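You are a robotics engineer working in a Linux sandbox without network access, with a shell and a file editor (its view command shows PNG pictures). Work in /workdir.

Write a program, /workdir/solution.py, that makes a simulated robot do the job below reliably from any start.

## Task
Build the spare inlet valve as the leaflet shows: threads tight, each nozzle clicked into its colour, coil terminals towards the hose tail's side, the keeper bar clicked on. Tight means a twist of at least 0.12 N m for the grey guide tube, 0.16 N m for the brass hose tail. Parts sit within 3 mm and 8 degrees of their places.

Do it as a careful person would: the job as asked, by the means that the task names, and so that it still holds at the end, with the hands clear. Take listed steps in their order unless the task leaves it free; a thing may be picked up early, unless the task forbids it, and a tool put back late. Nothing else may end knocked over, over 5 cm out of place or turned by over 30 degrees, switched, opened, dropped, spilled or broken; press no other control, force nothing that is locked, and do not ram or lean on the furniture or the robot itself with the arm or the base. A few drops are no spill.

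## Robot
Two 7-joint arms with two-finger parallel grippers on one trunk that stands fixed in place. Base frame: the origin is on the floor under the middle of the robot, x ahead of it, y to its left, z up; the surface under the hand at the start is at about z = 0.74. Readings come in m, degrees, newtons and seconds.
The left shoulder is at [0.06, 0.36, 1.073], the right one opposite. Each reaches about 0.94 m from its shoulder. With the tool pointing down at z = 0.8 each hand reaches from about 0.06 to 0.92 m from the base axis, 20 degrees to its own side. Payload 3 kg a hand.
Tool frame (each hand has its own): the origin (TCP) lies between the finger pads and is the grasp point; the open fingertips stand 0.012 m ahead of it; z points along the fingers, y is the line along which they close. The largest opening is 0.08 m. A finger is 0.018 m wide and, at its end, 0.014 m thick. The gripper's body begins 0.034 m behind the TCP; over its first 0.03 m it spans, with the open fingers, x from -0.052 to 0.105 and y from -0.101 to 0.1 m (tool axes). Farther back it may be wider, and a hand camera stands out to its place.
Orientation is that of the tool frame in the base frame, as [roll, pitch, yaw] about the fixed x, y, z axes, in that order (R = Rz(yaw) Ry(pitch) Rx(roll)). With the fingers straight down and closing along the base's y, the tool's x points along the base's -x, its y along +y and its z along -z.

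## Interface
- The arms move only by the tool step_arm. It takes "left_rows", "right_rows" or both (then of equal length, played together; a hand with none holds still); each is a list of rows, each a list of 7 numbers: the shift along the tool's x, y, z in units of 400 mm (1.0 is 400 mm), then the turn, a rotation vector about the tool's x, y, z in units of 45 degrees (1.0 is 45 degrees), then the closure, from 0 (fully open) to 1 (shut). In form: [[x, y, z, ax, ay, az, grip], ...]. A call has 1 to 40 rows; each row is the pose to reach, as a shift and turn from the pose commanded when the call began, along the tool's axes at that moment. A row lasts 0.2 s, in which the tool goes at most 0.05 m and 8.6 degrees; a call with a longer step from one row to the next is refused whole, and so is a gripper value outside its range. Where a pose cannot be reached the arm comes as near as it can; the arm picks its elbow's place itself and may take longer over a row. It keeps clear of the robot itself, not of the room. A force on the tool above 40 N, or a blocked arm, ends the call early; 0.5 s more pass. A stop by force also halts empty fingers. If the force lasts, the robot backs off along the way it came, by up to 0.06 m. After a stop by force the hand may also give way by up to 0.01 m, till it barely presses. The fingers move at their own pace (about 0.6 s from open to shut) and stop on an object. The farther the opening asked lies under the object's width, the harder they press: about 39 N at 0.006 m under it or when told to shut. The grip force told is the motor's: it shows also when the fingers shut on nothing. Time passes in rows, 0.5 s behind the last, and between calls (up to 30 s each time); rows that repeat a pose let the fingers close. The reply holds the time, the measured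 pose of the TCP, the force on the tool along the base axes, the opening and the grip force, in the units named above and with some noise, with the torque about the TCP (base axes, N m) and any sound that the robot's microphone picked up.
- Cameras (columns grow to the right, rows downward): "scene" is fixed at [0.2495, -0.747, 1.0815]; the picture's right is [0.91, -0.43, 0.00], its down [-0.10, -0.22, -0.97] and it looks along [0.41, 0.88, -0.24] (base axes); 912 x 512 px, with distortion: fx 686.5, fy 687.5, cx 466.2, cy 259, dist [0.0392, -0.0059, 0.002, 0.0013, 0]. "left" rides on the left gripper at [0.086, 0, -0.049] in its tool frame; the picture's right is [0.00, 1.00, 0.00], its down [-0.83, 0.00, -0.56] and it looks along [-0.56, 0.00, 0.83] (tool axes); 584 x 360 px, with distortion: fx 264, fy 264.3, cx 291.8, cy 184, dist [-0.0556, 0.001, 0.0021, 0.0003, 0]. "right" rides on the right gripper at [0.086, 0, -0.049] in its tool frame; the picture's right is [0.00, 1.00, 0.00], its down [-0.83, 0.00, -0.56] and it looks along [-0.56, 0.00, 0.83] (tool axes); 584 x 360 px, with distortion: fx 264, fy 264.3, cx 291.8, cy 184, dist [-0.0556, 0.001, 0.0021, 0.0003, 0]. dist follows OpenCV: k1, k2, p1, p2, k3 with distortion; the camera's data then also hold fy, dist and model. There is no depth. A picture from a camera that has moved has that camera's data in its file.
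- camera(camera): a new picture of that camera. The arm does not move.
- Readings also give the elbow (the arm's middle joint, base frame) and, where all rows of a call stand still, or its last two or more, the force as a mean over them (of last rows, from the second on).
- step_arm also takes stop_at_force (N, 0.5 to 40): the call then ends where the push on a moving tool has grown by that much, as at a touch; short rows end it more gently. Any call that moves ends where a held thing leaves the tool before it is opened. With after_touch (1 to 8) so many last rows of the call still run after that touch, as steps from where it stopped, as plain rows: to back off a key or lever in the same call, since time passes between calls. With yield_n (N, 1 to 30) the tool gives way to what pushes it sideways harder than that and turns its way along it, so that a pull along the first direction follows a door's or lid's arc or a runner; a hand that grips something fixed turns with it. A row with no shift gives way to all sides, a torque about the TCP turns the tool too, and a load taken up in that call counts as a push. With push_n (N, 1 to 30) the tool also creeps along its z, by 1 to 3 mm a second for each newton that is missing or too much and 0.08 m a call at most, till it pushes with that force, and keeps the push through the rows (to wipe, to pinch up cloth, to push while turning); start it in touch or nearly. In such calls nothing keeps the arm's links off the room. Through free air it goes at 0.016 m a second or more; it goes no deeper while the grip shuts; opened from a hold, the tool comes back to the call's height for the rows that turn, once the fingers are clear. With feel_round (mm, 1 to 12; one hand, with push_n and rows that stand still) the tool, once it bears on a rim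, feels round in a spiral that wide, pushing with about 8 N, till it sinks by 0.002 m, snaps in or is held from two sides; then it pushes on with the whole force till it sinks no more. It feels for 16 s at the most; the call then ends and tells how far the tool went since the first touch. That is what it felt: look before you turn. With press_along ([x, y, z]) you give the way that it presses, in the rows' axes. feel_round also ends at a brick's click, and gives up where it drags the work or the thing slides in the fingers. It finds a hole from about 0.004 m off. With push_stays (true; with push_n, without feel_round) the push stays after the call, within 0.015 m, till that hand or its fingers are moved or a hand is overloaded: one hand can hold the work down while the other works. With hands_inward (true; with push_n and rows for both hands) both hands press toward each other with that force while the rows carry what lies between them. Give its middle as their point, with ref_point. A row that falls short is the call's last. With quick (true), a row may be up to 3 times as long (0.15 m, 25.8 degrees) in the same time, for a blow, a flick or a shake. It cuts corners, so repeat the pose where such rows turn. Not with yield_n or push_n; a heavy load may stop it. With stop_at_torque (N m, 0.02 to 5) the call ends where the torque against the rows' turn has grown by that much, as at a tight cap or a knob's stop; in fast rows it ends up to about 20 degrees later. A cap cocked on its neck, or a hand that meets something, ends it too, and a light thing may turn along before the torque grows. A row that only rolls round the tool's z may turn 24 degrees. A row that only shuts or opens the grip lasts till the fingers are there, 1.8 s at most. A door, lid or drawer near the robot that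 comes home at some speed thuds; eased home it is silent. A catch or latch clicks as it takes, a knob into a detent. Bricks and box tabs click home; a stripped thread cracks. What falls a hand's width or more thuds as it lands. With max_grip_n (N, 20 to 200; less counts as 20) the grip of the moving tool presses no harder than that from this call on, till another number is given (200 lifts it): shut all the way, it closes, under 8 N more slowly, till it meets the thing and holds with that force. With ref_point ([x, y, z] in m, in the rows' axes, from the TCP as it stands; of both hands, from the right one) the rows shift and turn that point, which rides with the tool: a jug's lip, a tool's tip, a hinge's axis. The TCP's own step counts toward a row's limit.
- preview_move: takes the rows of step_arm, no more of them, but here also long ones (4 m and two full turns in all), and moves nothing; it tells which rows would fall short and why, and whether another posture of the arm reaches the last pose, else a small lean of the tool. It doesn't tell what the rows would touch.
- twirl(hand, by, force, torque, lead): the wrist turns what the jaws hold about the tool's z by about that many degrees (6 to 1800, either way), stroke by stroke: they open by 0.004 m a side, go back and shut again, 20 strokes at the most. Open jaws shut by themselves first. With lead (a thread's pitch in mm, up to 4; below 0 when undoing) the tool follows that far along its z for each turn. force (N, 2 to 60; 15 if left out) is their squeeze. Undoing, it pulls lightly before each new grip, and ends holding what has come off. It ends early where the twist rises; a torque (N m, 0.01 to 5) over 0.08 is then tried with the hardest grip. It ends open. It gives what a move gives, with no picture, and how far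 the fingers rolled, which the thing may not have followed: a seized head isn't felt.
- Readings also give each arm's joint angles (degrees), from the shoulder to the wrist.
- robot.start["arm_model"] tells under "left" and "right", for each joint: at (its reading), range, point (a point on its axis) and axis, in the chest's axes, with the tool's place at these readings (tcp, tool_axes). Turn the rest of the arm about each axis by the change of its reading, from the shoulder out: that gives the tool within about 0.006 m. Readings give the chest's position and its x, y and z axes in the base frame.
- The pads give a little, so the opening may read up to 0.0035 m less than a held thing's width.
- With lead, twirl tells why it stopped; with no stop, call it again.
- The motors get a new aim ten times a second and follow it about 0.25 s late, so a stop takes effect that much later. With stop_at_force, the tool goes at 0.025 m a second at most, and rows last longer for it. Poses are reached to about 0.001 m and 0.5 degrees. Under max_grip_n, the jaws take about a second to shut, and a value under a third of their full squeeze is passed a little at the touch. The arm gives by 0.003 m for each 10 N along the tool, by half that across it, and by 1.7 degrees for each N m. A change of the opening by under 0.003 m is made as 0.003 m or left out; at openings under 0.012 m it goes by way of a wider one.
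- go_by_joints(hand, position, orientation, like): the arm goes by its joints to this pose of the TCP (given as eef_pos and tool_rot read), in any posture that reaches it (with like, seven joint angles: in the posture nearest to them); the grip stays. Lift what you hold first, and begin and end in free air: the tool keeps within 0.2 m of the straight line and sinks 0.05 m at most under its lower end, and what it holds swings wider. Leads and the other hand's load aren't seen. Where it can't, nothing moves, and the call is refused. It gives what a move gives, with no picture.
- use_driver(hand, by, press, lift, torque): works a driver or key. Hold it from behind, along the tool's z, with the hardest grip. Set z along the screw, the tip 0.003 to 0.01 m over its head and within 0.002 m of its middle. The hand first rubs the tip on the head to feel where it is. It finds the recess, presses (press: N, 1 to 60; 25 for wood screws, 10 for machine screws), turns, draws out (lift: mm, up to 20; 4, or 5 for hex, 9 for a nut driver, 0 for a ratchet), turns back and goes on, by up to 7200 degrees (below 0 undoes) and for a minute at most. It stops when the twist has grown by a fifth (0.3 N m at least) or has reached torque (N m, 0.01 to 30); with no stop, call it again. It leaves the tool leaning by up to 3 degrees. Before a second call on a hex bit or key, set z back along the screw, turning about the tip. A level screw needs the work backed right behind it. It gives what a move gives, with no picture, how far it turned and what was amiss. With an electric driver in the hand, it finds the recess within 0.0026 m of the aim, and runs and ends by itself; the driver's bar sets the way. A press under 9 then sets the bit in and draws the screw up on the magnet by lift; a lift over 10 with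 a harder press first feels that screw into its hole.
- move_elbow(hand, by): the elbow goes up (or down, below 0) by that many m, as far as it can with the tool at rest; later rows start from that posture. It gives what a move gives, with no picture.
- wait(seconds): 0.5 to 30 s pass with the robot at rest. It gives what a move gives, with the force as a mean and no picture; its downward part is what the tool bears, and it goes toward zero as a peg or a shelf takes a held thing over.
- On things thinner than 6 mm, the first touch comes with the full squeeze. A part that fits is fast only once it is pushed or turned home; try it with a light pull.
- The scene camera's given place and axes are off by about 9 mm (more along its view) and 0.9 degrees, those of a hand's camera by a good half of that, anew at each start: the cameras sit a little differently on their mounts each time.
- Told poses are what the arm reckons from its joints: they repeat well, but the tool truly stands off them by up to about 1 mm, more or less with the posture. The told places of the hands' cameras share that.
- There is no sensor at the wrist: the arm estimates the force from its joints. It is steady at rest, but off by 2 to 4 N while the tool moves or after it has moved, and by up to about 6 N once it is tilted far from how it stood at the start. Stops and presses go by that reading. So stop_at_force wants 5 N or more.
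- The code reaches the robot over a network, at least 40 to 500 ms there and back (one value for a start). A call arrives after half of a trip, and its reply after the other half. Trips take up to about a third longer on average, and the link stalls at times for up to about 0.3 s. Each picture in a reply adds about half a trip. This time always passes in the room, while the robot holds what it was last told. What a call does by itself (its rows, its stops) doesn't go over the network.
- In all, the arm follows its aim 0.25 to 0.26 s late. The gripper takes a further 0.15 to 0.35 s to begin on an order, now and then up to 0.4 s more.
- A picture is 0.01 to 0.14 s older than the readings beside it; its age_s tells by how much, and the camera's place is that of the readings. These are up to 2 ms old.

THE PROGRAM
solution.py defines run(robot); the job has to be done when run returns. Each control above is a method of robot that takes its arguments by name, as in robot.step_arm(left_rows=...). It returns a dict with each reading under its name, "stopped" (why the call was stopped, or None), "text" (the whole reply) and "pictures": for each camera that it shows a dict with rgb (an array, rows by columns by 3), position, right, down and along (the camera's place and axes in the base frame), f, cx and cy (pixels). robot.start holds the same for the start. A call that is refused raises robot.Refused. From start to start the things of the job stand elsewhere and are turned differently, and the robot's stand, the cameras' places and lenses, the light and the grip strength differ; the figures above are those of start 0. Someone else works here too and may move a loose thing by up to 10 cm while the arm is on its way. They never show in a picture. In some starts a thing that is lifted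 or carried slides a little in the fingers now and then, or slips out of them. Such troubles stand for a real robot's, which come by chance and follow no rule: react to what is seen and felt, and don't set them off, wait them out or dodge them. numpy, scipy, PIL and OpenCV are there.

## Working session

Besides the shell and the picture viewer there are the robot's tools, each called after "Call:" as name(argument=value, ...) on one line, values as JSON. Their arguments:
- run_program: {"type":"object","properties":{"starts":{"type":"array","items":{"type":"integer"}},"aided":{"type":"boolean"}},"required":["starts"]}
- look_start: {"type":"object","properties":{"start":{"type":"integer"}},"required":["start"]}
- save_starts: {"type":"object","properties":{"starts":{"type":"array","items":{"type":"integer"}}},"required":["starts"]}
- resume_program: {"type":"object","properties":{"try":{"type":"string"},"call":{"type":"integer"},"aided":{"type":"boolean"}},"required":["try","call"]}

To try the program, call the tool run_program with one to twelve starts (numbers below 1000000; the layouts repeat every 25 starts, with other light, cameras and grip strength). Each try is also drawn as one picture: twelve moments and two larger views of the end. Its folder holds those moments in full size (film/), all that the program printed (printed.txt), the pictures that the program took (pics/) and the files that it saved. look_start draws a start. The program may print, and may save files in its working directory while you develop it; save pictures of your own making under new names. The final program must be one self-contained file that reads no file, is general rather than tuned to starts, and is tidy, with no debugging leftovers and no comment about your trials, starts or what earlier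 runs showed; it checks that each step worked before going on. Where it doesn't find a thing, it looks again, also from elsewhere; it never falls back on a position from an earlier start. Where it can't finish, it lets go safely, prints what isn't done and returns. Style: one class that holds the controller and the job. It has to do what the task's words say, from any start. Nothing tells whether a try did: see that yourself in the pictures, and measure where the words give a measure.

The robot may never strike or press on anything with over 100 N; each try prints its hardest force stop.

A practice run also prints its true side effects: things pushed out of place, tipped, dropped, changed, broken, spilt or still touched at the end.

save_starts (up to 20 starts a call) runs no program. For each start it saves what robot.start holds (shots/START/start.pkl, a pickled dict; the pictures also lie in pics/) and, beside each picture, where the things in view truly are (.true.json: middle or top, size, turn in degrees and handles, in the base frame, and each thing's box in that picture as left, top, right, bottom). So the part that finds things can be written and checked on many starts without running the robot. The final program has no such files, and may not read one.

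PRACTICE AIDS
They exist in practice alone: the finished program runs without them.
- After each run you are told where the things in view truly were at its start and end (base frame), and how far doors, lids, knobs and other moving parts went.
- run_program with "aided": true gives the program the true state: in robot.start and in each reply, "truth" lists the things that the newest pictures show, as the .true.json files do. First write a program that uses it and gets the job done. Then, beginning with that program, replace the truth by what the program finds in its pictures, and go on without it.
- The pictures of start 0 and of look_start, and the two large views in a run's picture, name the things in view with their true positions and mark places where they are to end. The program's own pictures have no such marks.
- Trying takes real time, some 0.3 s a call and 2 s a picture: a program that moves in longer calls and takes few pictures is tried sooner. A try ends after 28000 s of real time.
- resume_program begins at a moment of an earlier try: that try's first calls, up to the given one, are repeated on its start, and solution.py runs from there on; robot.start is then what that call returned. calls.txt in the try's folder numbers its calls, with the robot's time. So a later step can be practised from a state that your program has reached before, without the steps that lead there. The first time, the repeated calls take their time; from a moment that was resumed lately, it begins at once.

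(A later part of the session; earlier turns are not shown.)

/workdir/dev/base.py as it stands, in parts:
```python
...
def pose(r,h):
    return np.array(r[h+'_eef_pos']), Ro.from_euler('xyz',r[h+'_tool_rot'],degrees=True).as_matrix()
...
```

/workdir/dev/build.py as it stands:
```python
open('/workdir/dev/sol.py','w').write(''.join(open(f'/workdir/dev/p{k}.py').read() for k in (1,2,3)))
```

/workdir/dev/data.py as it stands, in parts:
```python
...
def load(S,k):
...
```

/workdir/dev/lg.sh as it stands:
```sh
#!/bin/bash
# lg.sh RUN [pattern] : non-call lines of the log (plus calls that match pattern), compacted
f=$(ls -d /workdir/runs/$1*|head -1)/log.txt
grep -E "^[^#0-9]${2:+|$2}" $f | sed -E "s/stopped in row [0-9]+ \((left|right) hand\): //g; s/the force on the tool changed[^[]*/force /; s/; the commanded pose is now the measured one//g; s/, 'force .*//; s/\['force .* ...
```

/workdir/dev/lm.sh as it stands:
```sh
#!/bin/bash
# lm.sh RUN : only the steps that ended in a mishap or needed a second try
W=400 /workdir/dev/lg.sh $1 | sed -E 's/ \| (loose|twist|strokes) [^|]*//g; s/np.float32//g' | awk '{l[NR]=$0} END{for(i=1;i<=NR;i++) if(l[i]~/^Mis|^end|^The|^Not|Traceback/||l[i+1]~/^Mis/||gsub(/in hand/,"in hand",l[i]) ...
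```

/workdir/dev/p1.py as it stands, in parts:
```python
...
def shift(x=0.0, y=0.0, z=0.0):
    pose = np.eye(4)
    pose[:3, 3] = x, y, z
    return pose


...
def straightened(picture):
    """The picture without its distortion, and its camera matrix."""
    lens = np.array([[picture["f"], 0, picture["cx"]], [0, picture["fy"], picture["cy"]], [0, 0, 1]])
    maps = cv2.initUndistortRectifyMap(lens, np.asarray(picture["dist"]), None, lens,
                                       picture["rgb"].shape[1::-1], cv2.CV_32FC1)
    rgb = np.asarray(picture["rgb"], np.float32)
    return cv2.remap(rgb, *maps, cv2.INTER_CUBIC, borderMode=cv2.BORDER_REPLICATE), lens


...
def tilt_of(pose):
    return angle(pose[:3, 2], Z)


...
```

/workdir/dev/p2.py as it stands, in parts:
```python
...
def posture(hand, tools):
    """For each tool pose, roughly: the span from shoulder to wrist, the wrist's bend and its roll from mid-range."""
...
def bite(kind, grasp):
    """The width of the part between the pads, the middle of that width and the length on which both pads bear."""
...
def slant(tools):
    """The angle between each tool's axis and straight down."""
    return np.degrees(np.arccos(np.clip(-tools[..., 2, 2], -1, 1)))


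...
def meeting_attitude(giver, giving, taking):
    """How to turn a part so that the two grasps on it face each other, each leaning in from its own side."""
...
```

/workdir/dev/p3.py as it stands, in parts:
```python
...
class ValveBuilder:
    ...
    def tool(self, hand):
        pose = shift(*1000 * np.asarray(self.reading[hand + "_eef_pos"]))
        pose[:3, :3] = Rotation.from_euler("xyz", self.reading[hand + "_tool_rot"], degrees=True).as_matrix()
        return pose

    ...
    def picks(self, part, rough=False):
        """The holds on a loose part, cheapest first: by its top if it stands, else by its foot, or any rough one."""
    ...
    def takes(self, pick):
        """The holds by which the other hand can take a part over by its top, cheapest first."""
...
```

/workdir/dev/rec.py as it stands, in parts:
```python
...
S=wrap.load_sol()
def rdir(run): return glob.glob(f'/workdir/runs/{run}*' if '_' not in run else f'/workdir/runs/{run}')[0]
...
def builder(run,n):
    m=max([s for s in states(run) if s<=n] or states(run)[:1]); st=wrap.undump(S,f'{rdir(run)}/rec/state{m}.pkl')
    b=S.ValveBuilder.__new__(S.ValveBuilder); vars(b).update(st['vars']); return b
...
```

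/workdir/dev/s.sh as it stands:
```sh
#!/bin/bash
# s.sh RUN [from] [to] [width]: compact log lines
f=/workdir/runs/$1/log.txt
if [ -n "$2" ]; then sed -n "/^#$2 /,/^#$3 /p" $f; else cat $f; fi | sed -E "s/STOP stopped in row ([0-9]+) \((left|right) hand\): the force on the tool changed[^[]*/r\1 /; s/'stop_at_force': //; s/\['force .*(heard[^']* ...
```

Call:
run_program(starts=[41,50,51,52,53,32])

```text
start 41: the program ran to its end; ended at 1767 s after 689 calls; force stops 0; side effects: none; picture: runs/025_start41/film.png
truly, at the start (base frame, m): diaphragm plunger middle [0.568, 0.042, 0.747], turned -111.0 degrees; blue solenoid coil middle [0.676, -0.093, 0.766], turned 82.0 degrees; diaphragm plunger middle [0.605, -0.017, 0.764], turned 163.0 degrees; blue solenoid coil middle [0.851, -0.096, 0.766], turned 18.0 degrees; diaphragm plunger middle [0.645, 0.197, 0.764], turned -65.0 degrees; blue solenoid coil middle [0.75, -0.079, 0.766], turned 9.0 degrees; diaphragm plunger middle [0.646, 0.303, 0.764], turned 35.0 degrees; blue solenoid coil middle [0.837, -0.191, 0.766], turned 95.0 degrees; orange inlet strainer middle [0.822, 0.212, 0.765], turned 150.0 degrees; grey guide tube middle [0.596, 0.264, 0.757], turned -119.0 degrees; red flow nozzle middle [0.71, -0.258, 0.747], turned -67.0 degrees; grey guide tube middle [0.698, 0.295, 0.779], turned -90.0 degrees; yellow flow nozzle middle [0.645, -0.268, 0.747], turned 117.0 degrees; grey guide tube middle [0.758, 0.295, 0.779], turned -90.0 degrees; green flow nozzle middle [0.841, -0.265, 0.747], turned -74.0 degrees; grey guide tube middle [0.85, 0.34, 0.764], turned 63.0 degrees
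truly, at the end (base frame, m): blue solenoid coil middle [0.765, 0.139, 0.805], turned -89.0 degrees; blue solenoid coil middle [0.765, -0.017, 0.805], turned -89.0 degrees; blue solenoid coil middle [0.765, 0.086, 0.805], turned -87.0 degrees; blue solenoid coil middle [0.765, 0.035, 0.805], turned -90.0 degrees; grey guide tube middle [0.758, -0.018, 0.803], turned 29.0 degrees; red flow nozzle middle [0.718, 0.138, 0.786], turned -57.0 degrees; grey guide tube middle [0.758, 0.138, 0.803], turned -90.0 degrees; yellow flow nozzle middle [0.718, 0.086, 0.787], turned -16.0 degrees; grey guide tube middle [0.758, 0.086, 0.803], turned -104.0 degrees; green flow nozzle middle [0.718, 0.034, 0.787], turned 15.0 degrees; grey guide tube middle [0.758, 0.034, 0.803], turned 41.0 degrees; blue flow nozzle middle [0.718, -0.018, 0.787], turned 16.0 degrees; brass hose tail middle [0.81, 0.06, 0.794], turned 96.0 degrees; black keeper bar middle [0.758, 0.06, 0.825], turned -90.0 degrees
mishaps 1 done 19 real 2473 MB 219

start 50: the program ran to its end; ended at 1217 s after 535 calls; force stops 0; side effects: none; picture: runs/025_start50/film.png
truly, at the start (base frame, m): diaphragm plunger middle [0.752, 0.242, 0.764], turned -166.0 degrees; blue solenoid coil middle [0.616, -0.089, 0.766], turned -57.0 degrees; diaphragm plunger middle [0.549, -0.042, 0.764], turned -128.0 degrees; blue solenoid coil middle [0.718, -0.173, 0.766], turned -147.0 degrees; diaphragm plunger middle [0.546, 0.156, 0.764], turned 65.0 degrees; blue solenoid coil middle [0.697, -0.078, 0.766], turned 119.0 degrees; diaphragm plunger middle [0.686, 0.223, 0.764], turned -28.0 degrees; blue solenoid coil middle [0.626, -0.166, 0.766], turned -147.0 degrees; orange inlet strainer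 middle [0.551, 0.108, 0.765], turned 102.0 degrees; grey guide tube middle [0.588, 0.295, 0.779], turned -90.0 degrees; red flow nozzle middle [0.518, -0.157, 0.747], turned 83.0 degrees; grey guide tube middle [0.648, 0.295, 0.779], turned -90.0 degrees; yellow flow nozzle middle [0.758, -0.276, 0.747], turned -159.0 degrees; grey guide tube middle [0.708, 0.295, 0.779], turned -90.0 degrees; green flow nozzle middle [0.827, -0.212, 0.747], turned -19.0 degrees; grey guide tube middle [0.831, 0.36, 0.753], turned 0.0 degrees
truly, at the end (base frame, m): blue solenoid coil middle [0.715, 0.086, 0.805], turned -88.0 degrees; blue solenoid coil middle [0.715, -0.018, 0.805], turned -91.0 degrees; blue solenoid coil middle [0.714, 0.138, 0.805], turned -95.0 degrees; blue solenoid coil middle [0.714, 0.034, 0.805], turned -91.0 degrees; grey guide tube middle [0.708, 0.138, 0.803], turned -150.0 degrees; red flow nozzle middle [0.668, 0.138, 0.786], turned 166.0 degrees; grey guide tube middle [0.708, 0.034, 0.803], turned -119.0 degrees; yellow flow nozzle middle [0.668, 0.086, 0.787], turned 1.0 degrees; grey guide tube middle [0.708, 0.086, 0.803], turned -135.0 degrees; green flow nozzle middle [0.668, 0.034, 0.787], turned -2.0 degrees; grey guide tube middle [0.708, -0.018, 0.803], turned -38.0 degrees; blue flow nozzle middle [0.668, -0.018, 0.787], turned 29.0 degrees; black keeper bar middle [0.708, 0.06, 0.825], turned -90.0 degrees
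mishaps 0 done 19 real 1738 MB 219

start 51: the program ran to its end; ended at 1580 s after 615 calls; force stops 0; side effects: none; picture: runs/025_start51/film.png
truly, at the start (base frame, m): diaphragm plunger middle [0.567, -0.053, 0.747], turned 78.0 degrees; blue solenoid coil middle [0.593, -0.284, 0.766], turned 71.0 degrees; diaphragm plunger middle [0.681, 0.03, 0.764], turned -139.0 degrees; blue solenoid coil middle [0.718, -0.176, 0.766], turned -2.0 degrees; diaphragm plunger middle [0.859, 0.14, 0.764], turned -146.0 degrees; blue solenoid coil middle [0.859, -0.284, 0.766], turned -64.0 degrees; diaphragm plunger middle [0.559, 0.081, 0.747], turned -48.0 degrees; blue solenoid coil middle [0.775, -0.177, 0.766], turned 176.0 degrees; orange inlet strainer middle [0.628, 0.081, 0.765], turned 121.0 degrees; grey guide tube middle [0.575, 0.263, 0.757], turned -76.0 degrees; red flow nozzle middle [0.732, -0.399, 0.747], turned -123.0 degrees; grey guide tube middle [0.698, 0.195, 0.779], turned -90.0 degrees; yellow flow nozzle middle [0.583, -0.334, 0.747], turned 5.0 degrees; grey guide tube middle [0.785, 0.212, 0.764], turned 30.0 degrees; green flow nozzle middle [0.888, -0.309, 0.747], turned -77.0 degrees; grey guide tube middle [0.845, 0.28, 0.758], turned -112.0 degrees
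truly, at the end (base frame, m): blue solenoid coil middle [0.764, 0.038, 0.805], turned -90.0 degrees; blue solenoid coil middle [0.764, -0.066, 0.805], turned -90.0 degrees; blue solenoid coil middle [0.764, -0.014, 0.805], turned -90.0 degrees; blue solenoid coil middle [0.764, -0.118, 0.805], turned -92.0 degrees; grey guide tube middle [0.758, -0.066, 0.803], turned -165.0 degrees; red flow nozzle middle [0.718, 0.038, 0.786], turned 29.0 degrees; grey guide tube middle [0.758, 0.038, 0.803], turned -90.0 degrees; yellow flow nozzle middle [0.718, -0.014, 0.787], turned -10.0 degrees; grey guide tube middle [0.758, -0.014, 0.803], turned 4.0 degrees; green flow nozzle middle [0.718, -0.066, 0.787], turned -107.0 degrees; grey guide tube middle [0.758, -0.118, 0.803], turned 6.0 degrees; blue flow nozzle middle [0.718, -0.118, 0.787], turned 26.0 degrees; brass hose tail middle [0.81, -0.04, 0.794], turned -59.0 degrees; black keeper bar middle [0.758, -0.04, 0.825], turned -90.0 degrees
mishaps 0 done 19 real 2215 MB 220

start 52: the program ran to its end; ended at 6022 s after 2475 calls; force stops 1, the hardest at 40 N; side effects: none; picture: runs/025_start52/film.png
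truly, at the start (base frame, m): diaphragm plunger middle [0.789, -0.084, 0.747], turned 134.0 degrees; blue solenoid coil middle [0.505, -0.223, 0.766], turned -55.0 degrees; diaphragm plunger middle [0.494, 0.13, 0.764], turned 148.0 degrees; blue solenoid coil middle [0.602, -0.232, 0.766], turned 6.0 degrees; diaphragm plunger middle [0.507, -0.113, 0.764], turned -85.0 degrees; blue solenoid coil middle [0.686, -0.187, 0.766], turned -123.0 degrees; diaphragm plunger middle [0.683, 0.257, 0.764], turned 70.0 degrees; blue solenoid coil middle [0.462, -0.052, 0.754], turned 92.0 degrees; orange inlet strainer middle [0.498, 0.017, 0.765], turned -114.0 degrees; grey guide tube middle [0.763, 0.08, 0.757], turned 50.0 degrees; red flow nozzle middle [0.775, -0.302, 0.747], turned -6.0 degrees; grey guide tube middle [0.598, 0.195, 0.779], turned -90.0 degrees; yellow flow nozzle middle [0.634, -0.366, 0.747], turned -62.0 degrees; grey guide tube middle [0.658, 0.195, 0.779], turned -90.0 degrees; green flow nozzle middle [0.678, -0.348, 0.758], turned 87.0 degrees; grey guide tube middle [0.806, 0.231, 0.753], turned 100.0 degrees
truly, at the end (base frame, m): blue solenoid coil middle [0.505, -0.223, 0.766], turned -55.0 degrees; blue solenoid coil middle [0.602, -0.232, 0.766], turned 6.0 degrees; blue solenoid coil middle [0.686, -0.187, 0.766], turned -124.0 degrees; blue solenoid coil middle [0.462, -0.052, 0.754], turned 92.0 degrees; grey guide tube middle [0.658, -0.118, 0.803], turned 40.0 degrees; red flow nozzle middle [0.618, 0.038, 0.787], turned -15.0 degrees; grey guide tube middle [0.658, 0.038, 0.803], turned -150.0 degrees; yellow flow nozzle middle [0.618, -0.014, 0.786], turned 61.0 degrees; grey guide tube middle [0.658, -0.014, 0.803],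 turned -105.0 degrees; green flow nozzle middle [0.618, -0.066, 0.786], turned -17.0 degrees; grey guide tube middle [0.658, -0.066, 0.803], turned 0.0 degrees; blue flow nozzle middle [0.533, 0.099, 0.761], turned 70.0 degrees; brass hose tail middle [0.71, -0.04, 0.794], turned -79.0 degrees; black keeper bar middle [0.543, -0.04, 0.763], turned -90.0 degrees; inlet valve work board middle [0.628, -0.04, 0.751], turned -90.0 degrees; inlet valve body middle [0.667, -0.04, 0.769], turned -90.0 degrees
mishaps 8 done 13 real 7163 MB 220

start 53: the program ran to its end; ended at 1794 s after 725 calls; force stops 0; side effects: none; picture: runs/025_start53/film.png
truly, at the start (base frame, m): diaphragm plunger middle [0.534, 0.297, 0.764], turned 56.0 degrees; blue solenoid coil middle [0.515, -0.094, 0.766], turned 48.0 degrees; diaphragm plunger middle [0.598, 0.27, 0.764], turned -90.0 degrees; blue solenoid coil middle [0.677, -0.038, 0.766], turned 106.0 degrees; diaphragm plunger middle [0.796, 0.174, 0.747], turned 41.0 degrees; blue solenoid coil middle [0.47, -0.024, 0.758], turned 95.0 degrees; diaphragm plunger middle [0.725, 0.333, 0.764], turned -113.0 degrees; blue solenoid coil middle [0.764, -0.141, 0.766], turned -73.0 degrees; orange inlet strainer middle [0.566, 0.254, 0.765], turned 179.0 degrees; grey guide tube middle [0.503, 0.392, 0.758], turned 87.0 degrees; red flow nozzle middle [0.626, -0.186, 0.758], turned 167.0 degrees; grey guide tube middle [0.629, 0.429, 0.758], turned 99.0 degrees; yellow flow nozzle middle [0.711, -0.187, 0.758], turned -146.0 degrees; grey guide tube middle [0.658, 0.345, 0.779], turned -90.0 degrees; green flow nozzle middle [0.673, -0.216, 0.747], turned 124.0 degrees; grey guide tube middle [0.753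, 0.371, 0.758], turned -98.0 degrees
truly, at the end (base frame, m): blue solenoid coil middle [0.665, 0.032, 0.805], turned -90.0 degrees; blue solenoid coil middle [0.665, 0.188, 0.805], turned -94.0 degrees; blue solenoid coil middle [0.665, 0.084, 0.805], turned -83.0 degrees; blue solenoid coil middle [0.665, 0.136, 0.805], turned -89.0 degrees; grey guide tube middle [0.658, 0.084, 0.803], turned -75.0 degrees; red flow nozzle middle [0.618, 0.188, 0.787], turned 12.0 degrees; grey guide tube middle [0.658, 0.136, 0.803], turned 8.0 degrees; yellow flow nozzle middle [0.618, 0.136, 0.787], turned 14.0 degrees; grey guide tube middle [0.658, 0.188, 0.803], turned -90.0 degrees; green flow nozzle middle [0.619, 0.084, 0.787], turned -10.0 degrees; grey guide tube middle [0.658, 0.032, 0.803], turned -139.0 degrees; blue flow nozzle middle [0.618, 0.032, 0.786], turned 44.0 degrees; brass hose tail middle [0.71, 0.11, 0.794], turned -39.0 degrees; black keeper bar middle [0.658, 0.11, 0.825], turned -90.0 degrees; inlet valve body middle [0.667, 0.11, 0.769], turned -90.0 degrees; inlet valve work board middle [0.628, 0.11, 0.751], turned -90.0 degrees
mishaps 3 done 19 real 2379 MB 219

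start 32: the program ran to its end; ended at 1672 s after 659 calls; force stops 0; side effects: none; picture: runs/025_start32/film.png
truly, at the start (base frame, m): diaphragm plunger middle [0.648, 0.242, 0.764], turned -52.0 degrees; blue solenoid coil middle [0.557, -0.08, 0.766], turned -172.0 degrees; diaphragm plunger middle [0.754, 0.279, 0.764], turned 71.0 degrees; blue solenoid coil middle [0.65, -0.105, 0.766], turned -90.0 degrees; diaphragm plunger middle [0.708, 0.22, 0.764], turned -90.0 degrees; blue solenoid coil middle [0.525, 0.065, 0.758], turned 85.0 degrees; diaphragm plunger middle [0.841, 0.029, 0.747], turned -132.0 degrees; blue solenoid coil middle [0.787, -0.178, 0.766], turned -165.0 degrees; orange inlet strainer middle [0.807, 0.259, 0.765], turned 97.0 degrees; grey guide tube middle [0.547, 0.275, 0.758], turned 40.0 degrees; red flow nozzle middle [0.641, -0.264, 0.747], turned -47.0 degrees; grey guide tube middle [0.648, 0.295, 0.779], turned -90.0 degrees; yellow flow nozzle middle [0.568, -0.227, 0.758], turned -126.0 degrees; grey guide tube middle [0.692, 0.382, 0.757], turned 61.0 degrees; green flow nozzle middle [0.591, -0.274, 0.747], turned -139.0 degrees; grey guide tube middle [0.796, 0.437, 0.753], turned 98.0 degrees
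truly, at the end (base frame, m): blue solenoid coil middle [0.715, -0.018, 0.805], turned -92.0 degrees; blue solenoid coil middle [0.715, 0.033, 0.806], turned -89.0 degrees; blue solenoid coil middle [0.715, 0.085, 0.805], turned -92.0 degrees; blue solenoid coil middle [0.715, 0.137, 0.805], turned -89.0 degrees; grey guide tube middle [0.708, 0.085, 0.803], turned 18.0 degrees; red flow nozzle middle [0.668, 0.137, 0.786], turned 30.0 degrees; grey guide tube middle [0.708, 0.137, 0.803], turned -149.0 degrees; yellow flow nozzle middle [0.668, 0.085, 0.786], turned -10.0 degrees; grey guide tube middle [0.708, 0.033, 0.804], turned -45.0 degrees; green flow nozzle middle [0.668, 0.033, 0.787], turned 138.0 degrees; grey guide tube middle [0.708, -0.019, 0.803], turned 15.0 degrees; blue flow nozzle middle [0.668, -0.019, 0.787], turned 57.0 degrees; brass hose tail middle [0.76, 0.059, 0.794], turned -6.0 degrees; black keeper bar middle [0.708, 0.059, 0.825], turned -90.0 degrees
mishaps 1 done 19 real 2365 MB 219
```

```bash
cd /workdir
W=260 dev/lg.sh 025_start52 | grep -n -A200 'nozzle state' | sed 's/np.float32//g' | cut -c1-250 | head -60
```

```text
17:= red nozzle state319 | inspect 0.9 0.4 [-0.0 -0.7 0.6 0.0 2.8 1.8] 1 | route green nozzle [668.1 -348.6 758.2] 91.2 2.1 right handover seat | handover [737.7 -100.2 826.7] [-1.5 0.2 -0.0 0.1 -0.7 0.9] 0.9 0.44 | foot [0.4] | click True -0.21
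18:= red nozzle state351 | inspect 0.9 0.3 [21.2 -5.6 -8.4 -39.1 13.7 -153.7] 1 | route red nozzle [785.0 -304.1 746.5] 88.2 4.6 right handover seat | handover [737.4 -100 825.1] [-2.5 0.0 -0.3 0.1 3.5 0.9] 0.9 0.49 | foot [-0.4] | click True 0.29
19:= yellow nozzle state384 | inspect 0.9 0.3 [0.3 -0.4 -0.1 1.7 0.6 0.0] 1 | route blue nozzle [723.2 -376.1 759.8] 178.6 12.5 right rough 
20:= yellow nozzle state397 | inspect 0.9 0.4 [0.1 -1.3 0.4 -0.6 1.2 2.7] 1 | route yellow nozzle [624.4 -371.7 747.4] 91.9 17.4 right handover seat | handover [737.3 -99.8 818.1] [-1.7 -0.6 0.2 0.8 -1.5 -0.2] 0.9 0.46 | foot [0.0] | click True -0.31
21:= blue nozzle state431 | inspect 0.9 0.4 [-0.7 0.7 -0.8 -0.6 -0.8 23.7] 1 | route blue nozzle [562.4 -179.3 770.9] 177.5 32.4 left rough 
22:= blue nozzle state441 | inspect 0.9 0.4 [0.5 -0.1 -1.0 -0.4 1.3 -2.4] 1 | route blue nozzle [563.4 -180.2 770.8] 178.2 52.5 left rough 
23:= blue nozzle state451 | inspect 0.9 0.4 [-0.6 -0.4 -1 0.4 -0.5 -8.9] 1 | route blue nozzle [562.5 -180.4 770.8] 178.1 72.4 left rough 
24:= blue nozzle state461 | inspect 0.9 0.4 [0.2 -0.5 -0.9 -0.9 0.3 -1.1] 1 | route blue nozzle [563.3 -180.5 770.9] 177.5 92.6 left rough 
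25:= blue nozzle state471 | inspect 0.9 0.4 [0.7 -0.1 -1.0 0.3 1.1 -7.9] 1 | route blue nozzle [563.8 -180.0 770.8] 178.1 112.9 left rough 
26:= blue nozzle state481 | inspect 0.9 0.4 [0.2 -0.3 -1.0 0.1 0.1 0] 1 | route blue nozzle [563.4 -180.3 770.8] 178.4 132.6 left rough 
27:= blue nozzle state491 | inspect 0.9 0.5 [0.0 0.0 -0.9 0.5 -1.3 0.0] 1 | route blue nozzle [563.1 -179.9 770.9] 177.6 152.4 left rough 
28:= blue nozzle state501 | inspect 0.9 0.4 [-0.0 0.0 -1.0 0.3 0.4 -15.1] 1 | route blue nozzle [562.9 -179.9 770.8] 178.2 172.5 left rough 
29:= blue nozzle state511 | inspect 0.9 0.4 [0.7 -0.5 -0.9 -0.1 0.0 -5.2] 1 | route blue nozzle [563.9 -180.4 770.8] 178.1 192.6 left rough 
30:= blue nozzle state521 | inspect 0.9 0.4 [0 -0.0 -0.9 -0.0 -1.3 -8.3] 1 | route blue nozzle [563.1 -180.0 770.9] 177.2 212.4 left rough 
31:= blue nozzle state531 | inspect 0.9 0.4 [0.0 -0.0 -0.9 -0.4 0.2 2.7] 1 | route blue nozzle [562.9 -179.9 770.9] 177.1 232.5 left rough 
32:= blue nozzle state541 | inspect 0.9 0.4 [0.1 -0.2 -1.1 0.4 1.4 -0.0] 1 | route blue nozzle [563.0 -180.1 770.8] 178.3 252.5 left rough 
33:= blue nozzle state551 | inspect 0.9 0.4 [-0.3 0.6 -1 -0.1 0.4 -16.6] 1 | route blue nozzle [562.8 -179.4 770.8] 178.2 272.7 left rough 
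34:= blue nozzle state561 | inspect 0.9 0.5 [0.0 -0.1 -0.9 1.4 -1.5 -32.8] 1 | route blue nozzle [563.2 -180.1 770.8] 178.0 292.4 left rough 
35:= blue nozzle state571 | inspect 0.9 0.4 [-0.0 0.2 -1.0 -0.4 1.4 20.6] 1 | route blue nozzle [563.0 -179.8 770.8] 178.4 312.5 left rough 
36:= blue nozzle state581 | inspect 0.9 0.4 [-0.1 -0.3 -0.9 0.5 -1 -14.0] 1 | route blue nozzle [563 -180.3 770.8] 178.1 332.4 left rough 
37:= blue nozzle state591 | inspect 0.9 0.4 [0.2 0.0 -0.9 -0.8 0.0 -0.0] 1 | route blue nozzle [563.3 -180.0 770.9] 177.5 352.5 left rough 
38:= blue nozzle state601 | inspect 0.9 0.4 [-0.4 -0.1 -1.0 -0.0 1.9 8.4] 1 | route blue nozzle [562.6 -180.0 770.9] 177.8 372.9 left rough 
39:= blue nozzle state612 | inspect 0.9 0.4 [-0.4 0.3 -0.9 1.4 -1.6 -55.0] 1 | route blue nozzle [562.6 -179.6 770.9] 177.7 392.4 left rough 
40:= blue nozzle state622 | inspect 0.9 0.4 [0.9 -0.4 -0.9 -0.5 0.0 -0.0] 1 | route blue nozzle [563.9 -180.4 770.9] 177.3 412.5 left rough 
41-Mishap: a red nozzle could not be brought to its seat. | MISHAP at 632 
42-review body [-0.2 -0.7 0.0] 0.37 | missing Counter()
43-=== room state652
44:= blue nozzle state652 | inspect 0.9 0.4 [0.1 0.8 0 -0.3 -0.5 0] 1 | route blue nozzle [563.4 -179.7 770.7] 179.3 12.2 left rough 
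45:= blue nozzle state663 | inspect 0.9 0.5 [-0.1 -0.2 -0.8 -0.3 -1.3 -89.8] 1 | route blue nozzle [532.7 99.4 770.8] 178.1 32.4 left rough 
46:= blue nozzle state673 | inspect 0.9 0.5 [-0.7 -0.3 -0.9 0.2 -1.4 -10.1] 1 | route blue nozzle [532.1 99.6 770.9] 177.3 52.3 left rough 
47:= blue nozzle state683 | inspect 0.9 0.4 [-0.6 0.2 -1.1 0.4 0.9 6.1] 1 | route blue nozzle [531.9 100.2 770.8] 178.3 72.3 left rough 
48:= blue nozzle state693 | inspect 0.9 0.4 [-0.4 0.4 -0.8 -0.5 -1.3 -6.0] 1 | route blue nozzle [532.3 100.3 771] 176.9 92.3 left rough 
49:= blue nozzle state703 | inspect 0.9 0.4 [0.7 0 -1.0 -0.3 0.6 -9.2] 1 | route blue nozzle [533.1 99.9 770.9] 177.3 112.4 left rough 
50:= blue nozzle state713 | inspect 0.9 0.5 [0.6 -0.1 -1.0 0.4 -0.2 -7.8] 1 | route blue nozzle [533.3 99.9 770.9] 177.4 132.3 left rough 
51:= blue nozzle state723 | inspect 0.9 0.4 [0.0 -0.2 -1.0 -0.2 0.4 1.7] 1 | route blue nozzle [532.6 99.7 770.9] 177.5 152.4 left rough 
52:= blue nozzle state733 | inspect 0.9 0.5 [0 0.0 -1.0 0.4 0.5 4.9] 1 | route blue nozzle [532.7 100.1 770.8] 178.1 172.3 left rough 
53:= blue nozzle state743 | inspect 0.9 0.5 [0.4 -0.1 -0.9 -0.7 0.0 -0.7] 1 | route blue nozzle [533.2 99.9 770.9] 177.4 192.5 left rough 
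54:= blue nozzle state753 | inspect 0.9 0.5 [-0.4 0.4 -1 0.6 -0.9 -10.9] 1 | route blue nozzle [532.2 100.5 770.9] 177.3 212.4 left rough 
55:= blue nozzle state763 | inspect 0.9 0.5 [-0.2 -0.7 -1 -0.0 0 -0.8] 1 | route blue nozzle [532.3 99.3 770.9] 177.3 232.4 left rough 
56:= blue nozzle state773 | inspect 0.9 0.4 [0.9 -0.1 -1.0 0.2 0.2 -2.0] 1 | route blue nozzle [533.5 99.9 770.9] 177.6 252.3 left rough 
57:= blue nozzle state783 | inspect 0.9 0.4 [0.0 0.2 -0.9 0.2 -0.7 -3.7] 1 | route blue nozzle [532.7 100.2 770.9] 177.2 272.2 left rough 
58:= blue nozzle state793 | inspect 0.9 0.4 [0.0 0.2 -1.0 -0.3 0.7 -3.6] 1 | route blue nozzle [532.6 100.1 770.9] 177.6 292.3 left rough 
59:= blue nozzle state803 | inspect 0.9 0.5 [0.6 -0.0 -0.9 0.0 -0.2 -5.5] 1 | route blue nozzle [533.2 99.9 770.9] 177.4 312.3 left rough 
60:= blue nozzle state813 | inspect 0.9 0.5 [-0.0 -0.1 -1 -0.1 0.1 -0.6] 1 | route blue nozzle [532.5 99.9 770.9] 177.4 332.4 left rough 
61:= blue nozzle state823 | inspect 0.9 0.4 [0.0 0.2 -0.9 -0.0 -0.3 -5.0] 1 | route blue nozzle [532.7 100.3 770.9] 177.1 352.3 left rough 
62:= blue nozzle state833 | inspect 0.9 0.4 [-1.1 0.6 -1.0 0.2 0.2 -0.1] 1 | route blue nozzle [531.4 100.7 770.9] 177.5 372.3 left rough 
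63:= blue nozzle state843 | inspect 0.9 0.5 [0.7 -0.3 -0.9 -0.8 0.5 1.3] 1 | route blue nozzle [533.3 99.7 770.9] 177.2 392.5 left rough 
64:= blue nozzle state853 | inspect 0.9 0.4 [-0.0 -0.2 -1.0 0.3 -0.0 -3.9] 1 | route blue nozzle [532.6 99.9 770.9] 177.4 412.4 left rough 
65:= blue nozzle state863 | inspect 0.9 0.5 [0.5 0.2 -1.0 0.0 0.2 0.8] 1 | route blue nozzle [533.2 100.4 770.9] 177.5 432.4 left rough 
66:= blue nozzle state873 | inspect 0.9 0.4 [-0.3 -0.1 -1 0.1 -0.3 -2.4] 1 | route blue nozzle [532.3 99.9 770.9] 177.5 452.4 left rough 
67:= blue nozzle state883 | inspect 0.9 0.4 [0.1 -0.1 -0.9 -0.1 0 -9.2] 1 | route blue nozzle [532.7 99.9 770.9] 177.4 472.4 left rough 
68-Mishap: a red nozzle could not be brought to its seat. | MISHAP at 893 
69-review body [0.0 0.0 0.0] 0.38 | missing Counter()
70-=== room state913
71:= blue nozzle state913 | inspect 0.9 0.5 [0.5 0.8 0.1 -3.2 2.0 0.0] 1 | route blue nozzle [533.5 100.0 770.9] 177.1 12.4 left rough 
72:= blue nozzle state924 | inspect 0.9 0.5 [0.4 -0.4 -1.0 0.2 0 0.0] 1 | route blue nozzle [533.0 99.6 770.9] 177.3 32.3 left rough 
73:= blue nozzle state935 | inspect 0.9 0.5 [0.2 0.2 -1.0 2.5 -1.7 -90.3] 1 | route blue nozzle [532.8 100.1 770.9] 177.7 52.3 left rough 
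74:= blue nozzle state945 | inspect 0.9 0.5 [0.5 -0.4 -0.9 -0.1 -0.1 -8.2] 1 | route blue nozzle [533.2 99.5 770.9] 177.6 72.4 left rough 
75:= blue nozzle state955 | inspect 0.9 0.5 [-0.2 -0.4 -0.9 -0.2 -0.1 0] 1 | route blue nozzle [532.5 99.7 770.9] 177.2 92.4 left rough 
76:= blue nozzle state965 | inspect 0.9 0.5 [0.4 -0.6 -1.0 0.1 -0.0 6.5] 1 | route blue nozzle [533.2 99.5 770.9] 177.4 112.3 left rough 
```

```bash
cd /workdir; for s in 41 53 32; do echo == $s; C=330 dev/lm.sh 025_start$s; done
```

```text
== 41
= red nozzle state430 | inspect 0.9 0.4 [0.1 0.6 -0.7 -0.1 2.0 -4.9] 1 | route green nozzle [626.8 -128.6 758.5] 92.6 2.7 right handover seat | handover [657.4 -149.5 810.6] [0.2 0.1 0.5 0.0 -0.4 -0.5] 0.9 0.49 | foot [1.4] | click False 6.92 | click False 6.72 | caught 5.2 0.0
Mishap: the green nozzle did not go into its seat. | MISHAP at 476 
The valve is built.
end 689 1766.5 2473.26
== 53
= coil state509 | inspect 0.9 0.4 [0.9 -0.2 0.0 0 0 -0.2] 0.47 | route coil [520.3 -98.1 751.0] 0.0 0.8 left seat | foot [50.3 40.2 3.9 -6.2] | caught 6.3 0.0
Mishap: the coil did not go into its seat. | MISHAP at 529 
= coil state575 | inspect 0.9 0.5 [-0.2 0.1 0.0 0.5 -0.4 0.2] 0.37 | route coil [481.5 -23.1 746.2] 22.2 6.3 right seat
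Mishap: the coil slipped in the right hand. | MISHAP at 583 
= coil state604 | inspect 0.9 0.5 [-0.4 0.4 -0.1 0 0 -3.0] 0.33 | route coil [532.2 -13.0 750.9] 0.0 2.3 right seat
Mishap: the coil slipped in the right hand. | MISHAP at 615 
The valve is built.
end 725 1793.4 2379.48
== 32
= coil state556
Mishap: the coil is not where it was. | MISHAP at 560 
The valve is built.
end 659 1671.7 2365.35
```

```bash
cd /workdir; W=260 dev/lg.sh 015_start2 | grep 'blue nozzle \[' | cut -c1-330; grep -n 'STOP.*40\b\|over 40\|above 40' runs/025_start52/log.txt | head -3 | cut -c1-300; cd dev; cat > t_x.py <<'EOF'
from rec import *
np.set_printoptions(precision=1,suppress=True,linewidth=200)
run='025_start52'; b=builder(run,441)
p=[p for p in b.parts if p.kind.name=='blue nozzle'][0]; seat=[s for s in b.steps[4] if s.kind is p.kind][0]
print(p.pose[:3,3],S.tilt_of(p.pose))
H=b.picks(p)
for h in H[:4]:
    T=p.pose@h.grasp; print(round(h.cost,2),h.hand,T[:3,3]-p.pose[:3,3],S.slant(h.grasp).round(),h.width,S.bite(p.kind,h.grasp))
    for t in b.takes(h)[:3]:
        m=S.shift(b.board[0,3]-90,0,b.board[2,3]+70)@S.meeting_attitude(h.hand,h.grasp,t.grasp)
        print('    ',round(t.cost,1),S.slant(t.grasp),[np.array(S.posture(x.hand,m@x.grasp)) for x in (h,t)],(m@h.grasp)[:3,0],(m@t.grasp)[:3,0])
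EOF
python t_x.py 2>&1 | sed 's/np.float..//g'
```

```text
= yellow nozzle state537 | inspect 0.9 0.5 [0.7 -0.2 -0.1 0.7 1.2 0.0] [] | route blue nozzle [723.7 -375.0 759.4] 178.1 1.5 right handover seat | handover [738.1 -38.7 871.1] [1.7 0.1 -1.2 -0.9 -5.3 -0.1] 0.9 0.48 | in hand [-0.1 -0.0 -0.3 0 -0.7 0] 0.9 0.4 | foot 29.9 31 | foot 25.0 25.5
1333:#1014 t2417 transfer>set_down>feel L[9] 533.3,99.5,763.5 F-2,1,0 Tz-0.19 w12.7/36 {'stop_at_force': 6} STOP stopped in row 9 (left hand): the force on the tool passed its limit at 40 N (the readings are from after the stop); the commanded pose is now the measured one
[ 562.9 -180.1  771.9] 177.58552335982137
0.01 left [-0.1  0.1  5.2] 178.0 7.393226806892268 ((7.393226806892268), (0.0), (5.22886372328734))
     inf 0.0 [array([648.4, -80.9,  27.6]), array([643.5, -81.1, 116.8])] [ 0.7  0.  -0.8] [-0.8  0.  -0.7]
     inf 0.0 [array([648.6, -80.7,  34.2]), array([643.8, -80.9, 108.4])] [ 0.6  0.  -0.8] [-0.7 -0.  -0.8]
     inf 0.0 [array([648.9, -80.6,  41. ]), array([644.1, -80.8, 100.1])] [ 0.5  0.  -0.9] [-0.5 -0.  -0.8]
0.1 left [-0.1  0.1  5.2] 178.0 7.392681599502346 ((7.392681599502346), (-2.220446049250313e-16), (5.228656083794663))
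     inf 1.7075472925031877e-06 [array([648.4, -80.9,  27.6]), array([643.5, -81.1, 116.8])] [ 0.7  0.  -0.8] [-0.8  0.  -0.7]
     inf 1.7075472925031877e-06 [array([648.6, -80.7,  34.2]), array([643.8, -80.9, 108.4])] [ 0.6  0.  -0.8] [-0.7 -0.  -0.8]
     inf 1.7075472925031877e-06 [array([648.9, -80.6,  41. ]), array([644.1, -80.8, 100.1])] [ 0.5  0.  -0.9] [-0.5 -0.  -0.8]
0.45 left [-0.3  0.2  5.2] 177.0 7.393226806892269 ((7.393226806892269), (2.220446049250313e-16), (5.243141112744122))
     inf 0.0 [array([659.5, -82.5,  19.6]), array([655.8, -83. , 108.8])] [ 0.8 -0.  -0.6] [-0.6  0.  -0.8]
     inf 0.0 [array([659.3, -82.7,  28.2]), array([655.6, -83.2, 102.5])] [ 0.7 -0.  -0.7] [-0.5  0.  -0.8]
     inf 0.0 [array([659. , -82.9,  36.7]), array([655.2, -83.4,  95.9])] [ 0.5 -0.  -0.8] [-0.4  0.  -0.9]
0.53 left [-0.3  0.2  5.2] 177.0 7.392681599502346 ((7.392681599502346), (-2.220446049250313e-16), (5.24293298720629))
     inf 1.7075472925031877e-06 [array([659.5, -82.5,  19.6]), array([655.8, -83. , 108.8])] [ 0.8 -0.  -0.6] [-0.6  0.  -0.8]
     inf 1.7075472925031877e-06 [array([659.3, -82.7,  28.2]), array([655.6, -83.2, 102.5])] [ 0.7 -0.  -0.7] [-0.5  0.  -0.8]
     inf 1.7075472925031877e-06 [array([659. , -82.9,  36.7]), array([655.2, -83.4,  95.9])] [ 0.5 -0.  -0.8] [-0.4  0.  -0.9]
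```

```bash
cd /workdir/dev; cat > t_x.py <<'EOF'
from rec import *
np.set_printoptions(precision=0,suppress=True,linewidth=200)
st=pickle.load(open('/workdir/shots/3/start.pkl','rb'))
for h in ('left','right'): print(h,[j['range'] for j in st['arm_model'][h]['joints']] if 'joints' in st['arm_model'][h] else st['arm_model'][h])
run='015_start2'; b=builder(run,537)
for n in range(540,566):
    name,kw,r=pickle.load(open(f'{rdir(run)}/rec/{n}.pkl','rb'))
    if name=='camera': continue
    b.reading=r
    for h in S.SIDE:
        if h+'_rows' in kw or kw.get('hand')==h: T=b.tool(h); print(n,h[0],T[:3,3],(T[:3,2]*10),np.array(r[h+'_joint angles']),np.array(S.posture(h,T)),np.array(r[h+'_elbow'])*1000)
EOF
python t_x.py 2>&1 | sed 's/np.float..//g'
```

```text
left {'at': [3.83, -13.73, 4.55, 134.31, 1.23, 59.42, 7.74], 'range': [[-164.0, 164.0], [-99.0, 99.0], [-164.0, 164.0], [6.0, 174.0], [-164.0, 164.0], [-33.0, 179.0], [-209.0, 119.0]], 'point': [[0.06, 0.36, 0.0], [0.06, 0.36, 0.0], [-0.0149, 0.365, 0.307], [0.0644, 0.3531, 0.3265], [0.4334, 0.302, 0.2019], [0.4334, 0.302, 0.2019], [0.5205, 0.2904, 0.0949]], 'axis': [[0.0, 0.0, -1.0], [0.0667, 0.9978, 0.0], [0.2369, -0.0158, -0.9714], [0.1435, 0.9895, 0.0188], [-0.8531, 0.114, 0.5092], [0.1327, 0.9912, 0.0004], [0.0006, -0.0005, 1.0]], 'slides': [False, False, False, False, False, False, False], 'tcp': [0.5205, 0.2904, -0.0051], 'tool_axes': [[-1.0, -0.002, 0.0006], [-0.002, 1.0, 0.0005], [-0.0006, 0.0005, -1.0]]}
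right {'at': [16.55, -8.54, 5.41, 140.52, 1.09, 47.99, 21.17], 'range': [[-164.0, 164.0], [-99.0, 99.0], [-164.0, 164.0], [6.0, 174.0], [-164.0, 164.0], [-33.0, 179.0], [-209.0, 119.0]], 'point': [[0.06, -0.36, 0.0], [0.06, -0.36, 0.0], [0.015, -0.3734, 0.3125], [0.0907, -0.3428, 0.3247], [0.4076, -0.2183, 0.129], [0.4076, -0.2183, 0.129], [0.4897, -0.1865, 0.022]], 'axis': [[0.0, 0.0, 1.0], [-0.2849, 0.9586, 0.0], [-0.1423, -0.0423, 0.9889], [-0.373, 0.9277, -0.014], [0.6928, 0.2685, -0.6692], [-0.3612, 0.9325, 0.0002], [0.0, 0.0002, -1.0]], 'slides': [False, False, False, False, False, False, False], 'tcp': [0.4897, -0.1865, -0.078], 'tool_axes': [[-1.0, -0.0001, 0.0], [-0.0001, 1.0, 0.0002], [0.0, 0.0002, -1.0]]}
540 r [ 723. -374.  810.] [ -0.   0. -10.] [-11.  41.  10. 100. -10.  40. -70.] [579.  40. -31.] [ 327. -395. 1258.]
542 r [ 723. -375.  804.] [  0.  -0. -10.] [  2.  41.  -3. 100.   3.  39.  -3.] [578.  39.  44.] [ 329. -357. 1258.]
544 r [ 723. -376.  792.] [  0.   0. -10.] [  1.  42.  -3. 100.   4.  38.  -3.] [580.  38.  44.] [ 334. -359. 1251.]
545 r [ 724. -375.  765.] [  0.   0. -10.] [ 1. 46. -2. 98.  4. 36. -3.] [585.  36.  44.] [ 344. -359. 1234.]
546 r [ 724. -375.  765.] [  0.   0. -10.] [ 1. 46. -2. 98.  4. 36. -4.] [584.  36.  43.] [ 344. -359. 1235.]
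547 r [ 724. -375.  765.] [  0.   0. -10.] [ 1. 46. -2. 98.  4. 36. -4.] [584.  36.  43.] [ 344. -359. 1234.]
548 r [738. -44. 871.] [ 0. 10. -0.] [ -33.   87.   68.   84.   28.   44. -121.] [799. -56. 105.] [ 367. -470. 1057.]
549 l [778.  84. 872.] [ -0. -10.  -0.] [ -13.   69.   32.   69.   66.   70. -130.] [834. -41. 107.] [ 382.  391. 1121.]
550 l [778.  33. 872.] [ -0. -10.  -0.] [  -9.   71.   33.   66.   67.   66. -130.] [840. -56. 106.] [ 385.  365. 1109.]
552 l [698.  34. 872.] [ -0. -10.  -0.] [ -16.   60.   36.   91.   74.   62. -142.] [763. -59. 104.] [ 368.  397. 1175.]
554 l [737.  10. 875.] [  0. -10.  -1.] [  -9.   62.   34.   81.   72.   58. -135.] [793.  -5. 107.] [ 374.  365. 1162.]
555 l [738. -18. 872.] [  0. -10.  -1.] [  -7.   64.   34.   78.   72.   56. -135.] [801. -16. 107.] [ 377.  350. 1152.]
556 l [738. -18. 872.] [  0. -10.  -1.] [  -7.   64.   34.   78.   72.   56. -135.] [800. -16. 107.] [ 377.  350. 1152.]
557 r [738. -44. 871.] [ 0. 10. -0.] [ -33.   87.   68.   84.   28.   44. -121.] [799. -56. 105.] [ 367. -470. 1057.]
558 r [ 738. -134.  873.] [ 0. 10. -0.] [ -42.   84.   66.   88.   27.   51. -121.] [790. -11. 105.] [ 345. -520. 1069.]
559 r [ 480. -469.  960.] [ -0.  -0. -10.] [-55. -13.  42. 148.  12.  43. -24.] [359.  42.  31.] [ 100. -321. 1395.]
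560 r [ 480. -469.  960.] [ -0.  -0. -10.] [-16. -10.   1. 148.  -0.  42. -14.] [358.  42.  31.] [  88. -366. 1398.]
561 l [ 617. -117.  818.] [ -0.  -0. -10.] [ 54.  53. -19.  78.  19.  52.  31.] [647.  50.  85.] [ 255.  132. 1201.]
563 l [ 617. -117.  818.] [ -0.  -0. -10.] [ 54.  53. -19.  78.  19.  52.  31.] [647.  50.  85.] [ 255.  132. 1201.]
564 l [ 617. -117.  803.] [ -0.   0. -10.] [ 54.  55. -18.  77.  19.  51.  31.] [650.  50.  86.] [ 258.  129. 1192.]
565 l [ 617. -117.  803.] [ -0.   0. -10.] [ 54.  55. -18.  78.  19.  51.  31.] [650.  50.  86.] [ 258.  129. 1192.]
```

```bash
cd /workdir; for r in 024_start58 024_start56 024_start37 024_start15 024_start17 025_start41 025_start50 025_start51 025_start53 025_start32; do echo $r $(grep '^coil \[' runs/$r/log.txt | sed -E 's/np.float32//g; s/coil \[ *([-0-9.]+) +([-0-9.]+) +([-0-9.]+) +[-0-9.]+ +[-0-9.]+ +([-0-9.]+) *\] [0-9.]+ ([0-9.]+) .*/(z\3 a\4 s\5)/'); done; dev/s.sh 025_start53 515 529 120 | grep -v cam; dev/s.sh 025_start53 580 583 140;  dev/s.sh 025_start53 610 615 140
```

```text
024_start58 (z-0.01 a0.54 s0.53) (z-0.04 a-0.07 s0.53) (z0.22 a0.14 s0.53) (z-0.01 a0.25 s0.59)
024_start56 (z0.25 a0.64 s0.57) (z0.26 a-1.34 s0.55) (z0.31 a0.21 s0.52) (z0.25 a0.83 s0.5)
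024_start37 (z1.03 a1.4 s0.57) (z0.6 a-0.85 s0.55) (z0.63 a-6.74 s0.6) (z0.73 a0.59 s0.51) (z0.95 a1.37 s0.57) (z0.61 a-0.81 s0.53) (z0.95 a1.25 s0.58) (z0.94 a0.85 s0.56)
024_start15 (z0.49 a0.02 s0.57) (z0.43 a0.12 s0.59) (z0.33 a0.6 s0.59) (z0.55 a0.69 s0.55)
024_start17 (z0.1 a0.26 s0.52) (z-0.28 a-0.61 s0.43) (z0.05 a-1.66 s0.5) (z-0.07 a0.66 s0.49)
025_start41 (z0.24 a0.55 s0.5) (z-0.17 a1.32 s0.51) (z0.52 a1.48 s0.5) (z0.53 a2.37 s0.53)
025_start50 (z0.85 a-3.78 s0.55) (z0.54 a1.44 s0.5) (z0.45 a-0.29 s0.51) (z0.69 a-0.95 s0.49)
025_start51 (z0.77 a-0.13 s0.58) (z0.69 a0.21 s0.55) (z0.47 a-0.19 s0.57) (z0.63 a-2.23 s0.61)
025_start53 (z0.21 a-3.61 s0.55) (z0.22 a0.07 s0.55) (z0.17 a5.26 s0.58) (z0.4 a0.05 s0.53)
025_start32 (z0.76 a0.2 s0.58) (z0.79 a-2.35 s0.58) (z0.73 a-6.92 s0.59) (z0.88 a-3.92 s0.53) (z0.39 a0.23 s0.57) (z0.55 a-2.35 s0.57) (z0.82 a1.26 s0.56) (z0.82 a-1.85 s0.56)
#515 t1243 reach_for><genexpr>>feel L[7] 520.4,-98.1,781.4 F-0,-0,1 w42.6/0 {8}
#516 t1245 grip L[1] 520.3,-98.2,781.5 F-0,-0,1 w32.7/31
#517 t1252 follow L[33] 657.2,188.0,873.2 F-2,-2,0 w32.3/29
#518 t1254 feel L[30] 657.6,187.3,870.8 F-2,-0,-0 w32.3/28 {6} r4 
#519 t1258 enter L[3] 659.5,182.6,860.8 F-1,0,1 w32.3/29 {'push_n': 8, 'feel_round': 4} STOP stopped in row 3 (left hand
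#520 t1259 feel L[24] 659.7,182.2,860.7 F-1,-0,0 w32.3/28 {6} r3 
#521 t1273 enter L[3] 654.4,178.8,824.4 F1,0,-0 w31.5/26 {'push_n': 8, 'feel_round': 4} STOP stopped in row 3 (left hand
#522 t1274 feel L[5] 654.5,178.8,824.4 F1,0,-0 w31.5/27 {6} r3 
#523 t1287 enter L[3] 642.5,176.1,810.6 F1,0,2 w31.5/26 {'push_n': 8, 'feel_round': 4} STOP stopped in row 3 (left hand)
#524 t1288 feel L[2] 642.1,176.5,814.1 F0,-0,-2 w31.5/26 {6}
foot [50.34 40.25  3.96 -6.29]
#526 t1290 feel L[3] 642.3,176.3,820.4 F0,-0,-3 w31.5/27 {18}
#528 t1292 feel L[4] 642.3,176.5,814.2 F-0,0,-1 w31.5/26 {10}
caught 6.3 0.0
#529 t1295 follow L[15] 642.6,176.2,880.0 F0,-1,-2 w31.5/26
#580 t1442 follow R[2] 459.6,-23.8,800.3 F0,1,1 w42.6/0
#581 t1445 reach_for><genexpr>>feel R[8] 470.0,-22.7,774.2 F0,-1,1 w42.6/0 {8}
#582 t1447 grip R[1] 470.4,-23.4,774.3 F0,-1,1 w32.7/30
#583 t1450 follow R[28] 547.0,-6.0,806.1 F0,-0,1 w0.0/24 STOP stopped in row 11 (right hand): the held thing left the tool; the commanded po
#610 t1513 follow R[15] 532.6,-13.7,820.1 F0,-0,1 w57.0/0
#611 look cam right
inspect 0.97 0.57 [-0.49  0.49 -0.11  0.   -0.   -3.02] 0.33
route coil [532.24 -13.05 750.97] 0.0 2.32 right   seat
#612 t1518 follow R[2] 532.4,-13.3,808.3 F1,0,0 w42.9/0
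#613 t1521 reach_for><genexpr>>feel R[7] 532.7,-13.7,780.9 F2,-0,1 w42.9/0 {8}
#614 t1522 grip R[1] 532.6,-13.8,781.0 F1,-0,1 w32.7/30
#615 t1525 follow R[24] 562.0,9.3,808.7 F1,0,0 w0.0/23 STOP stopped in row 8 (right hand): the held thing left the tool; the commanded pose 
```

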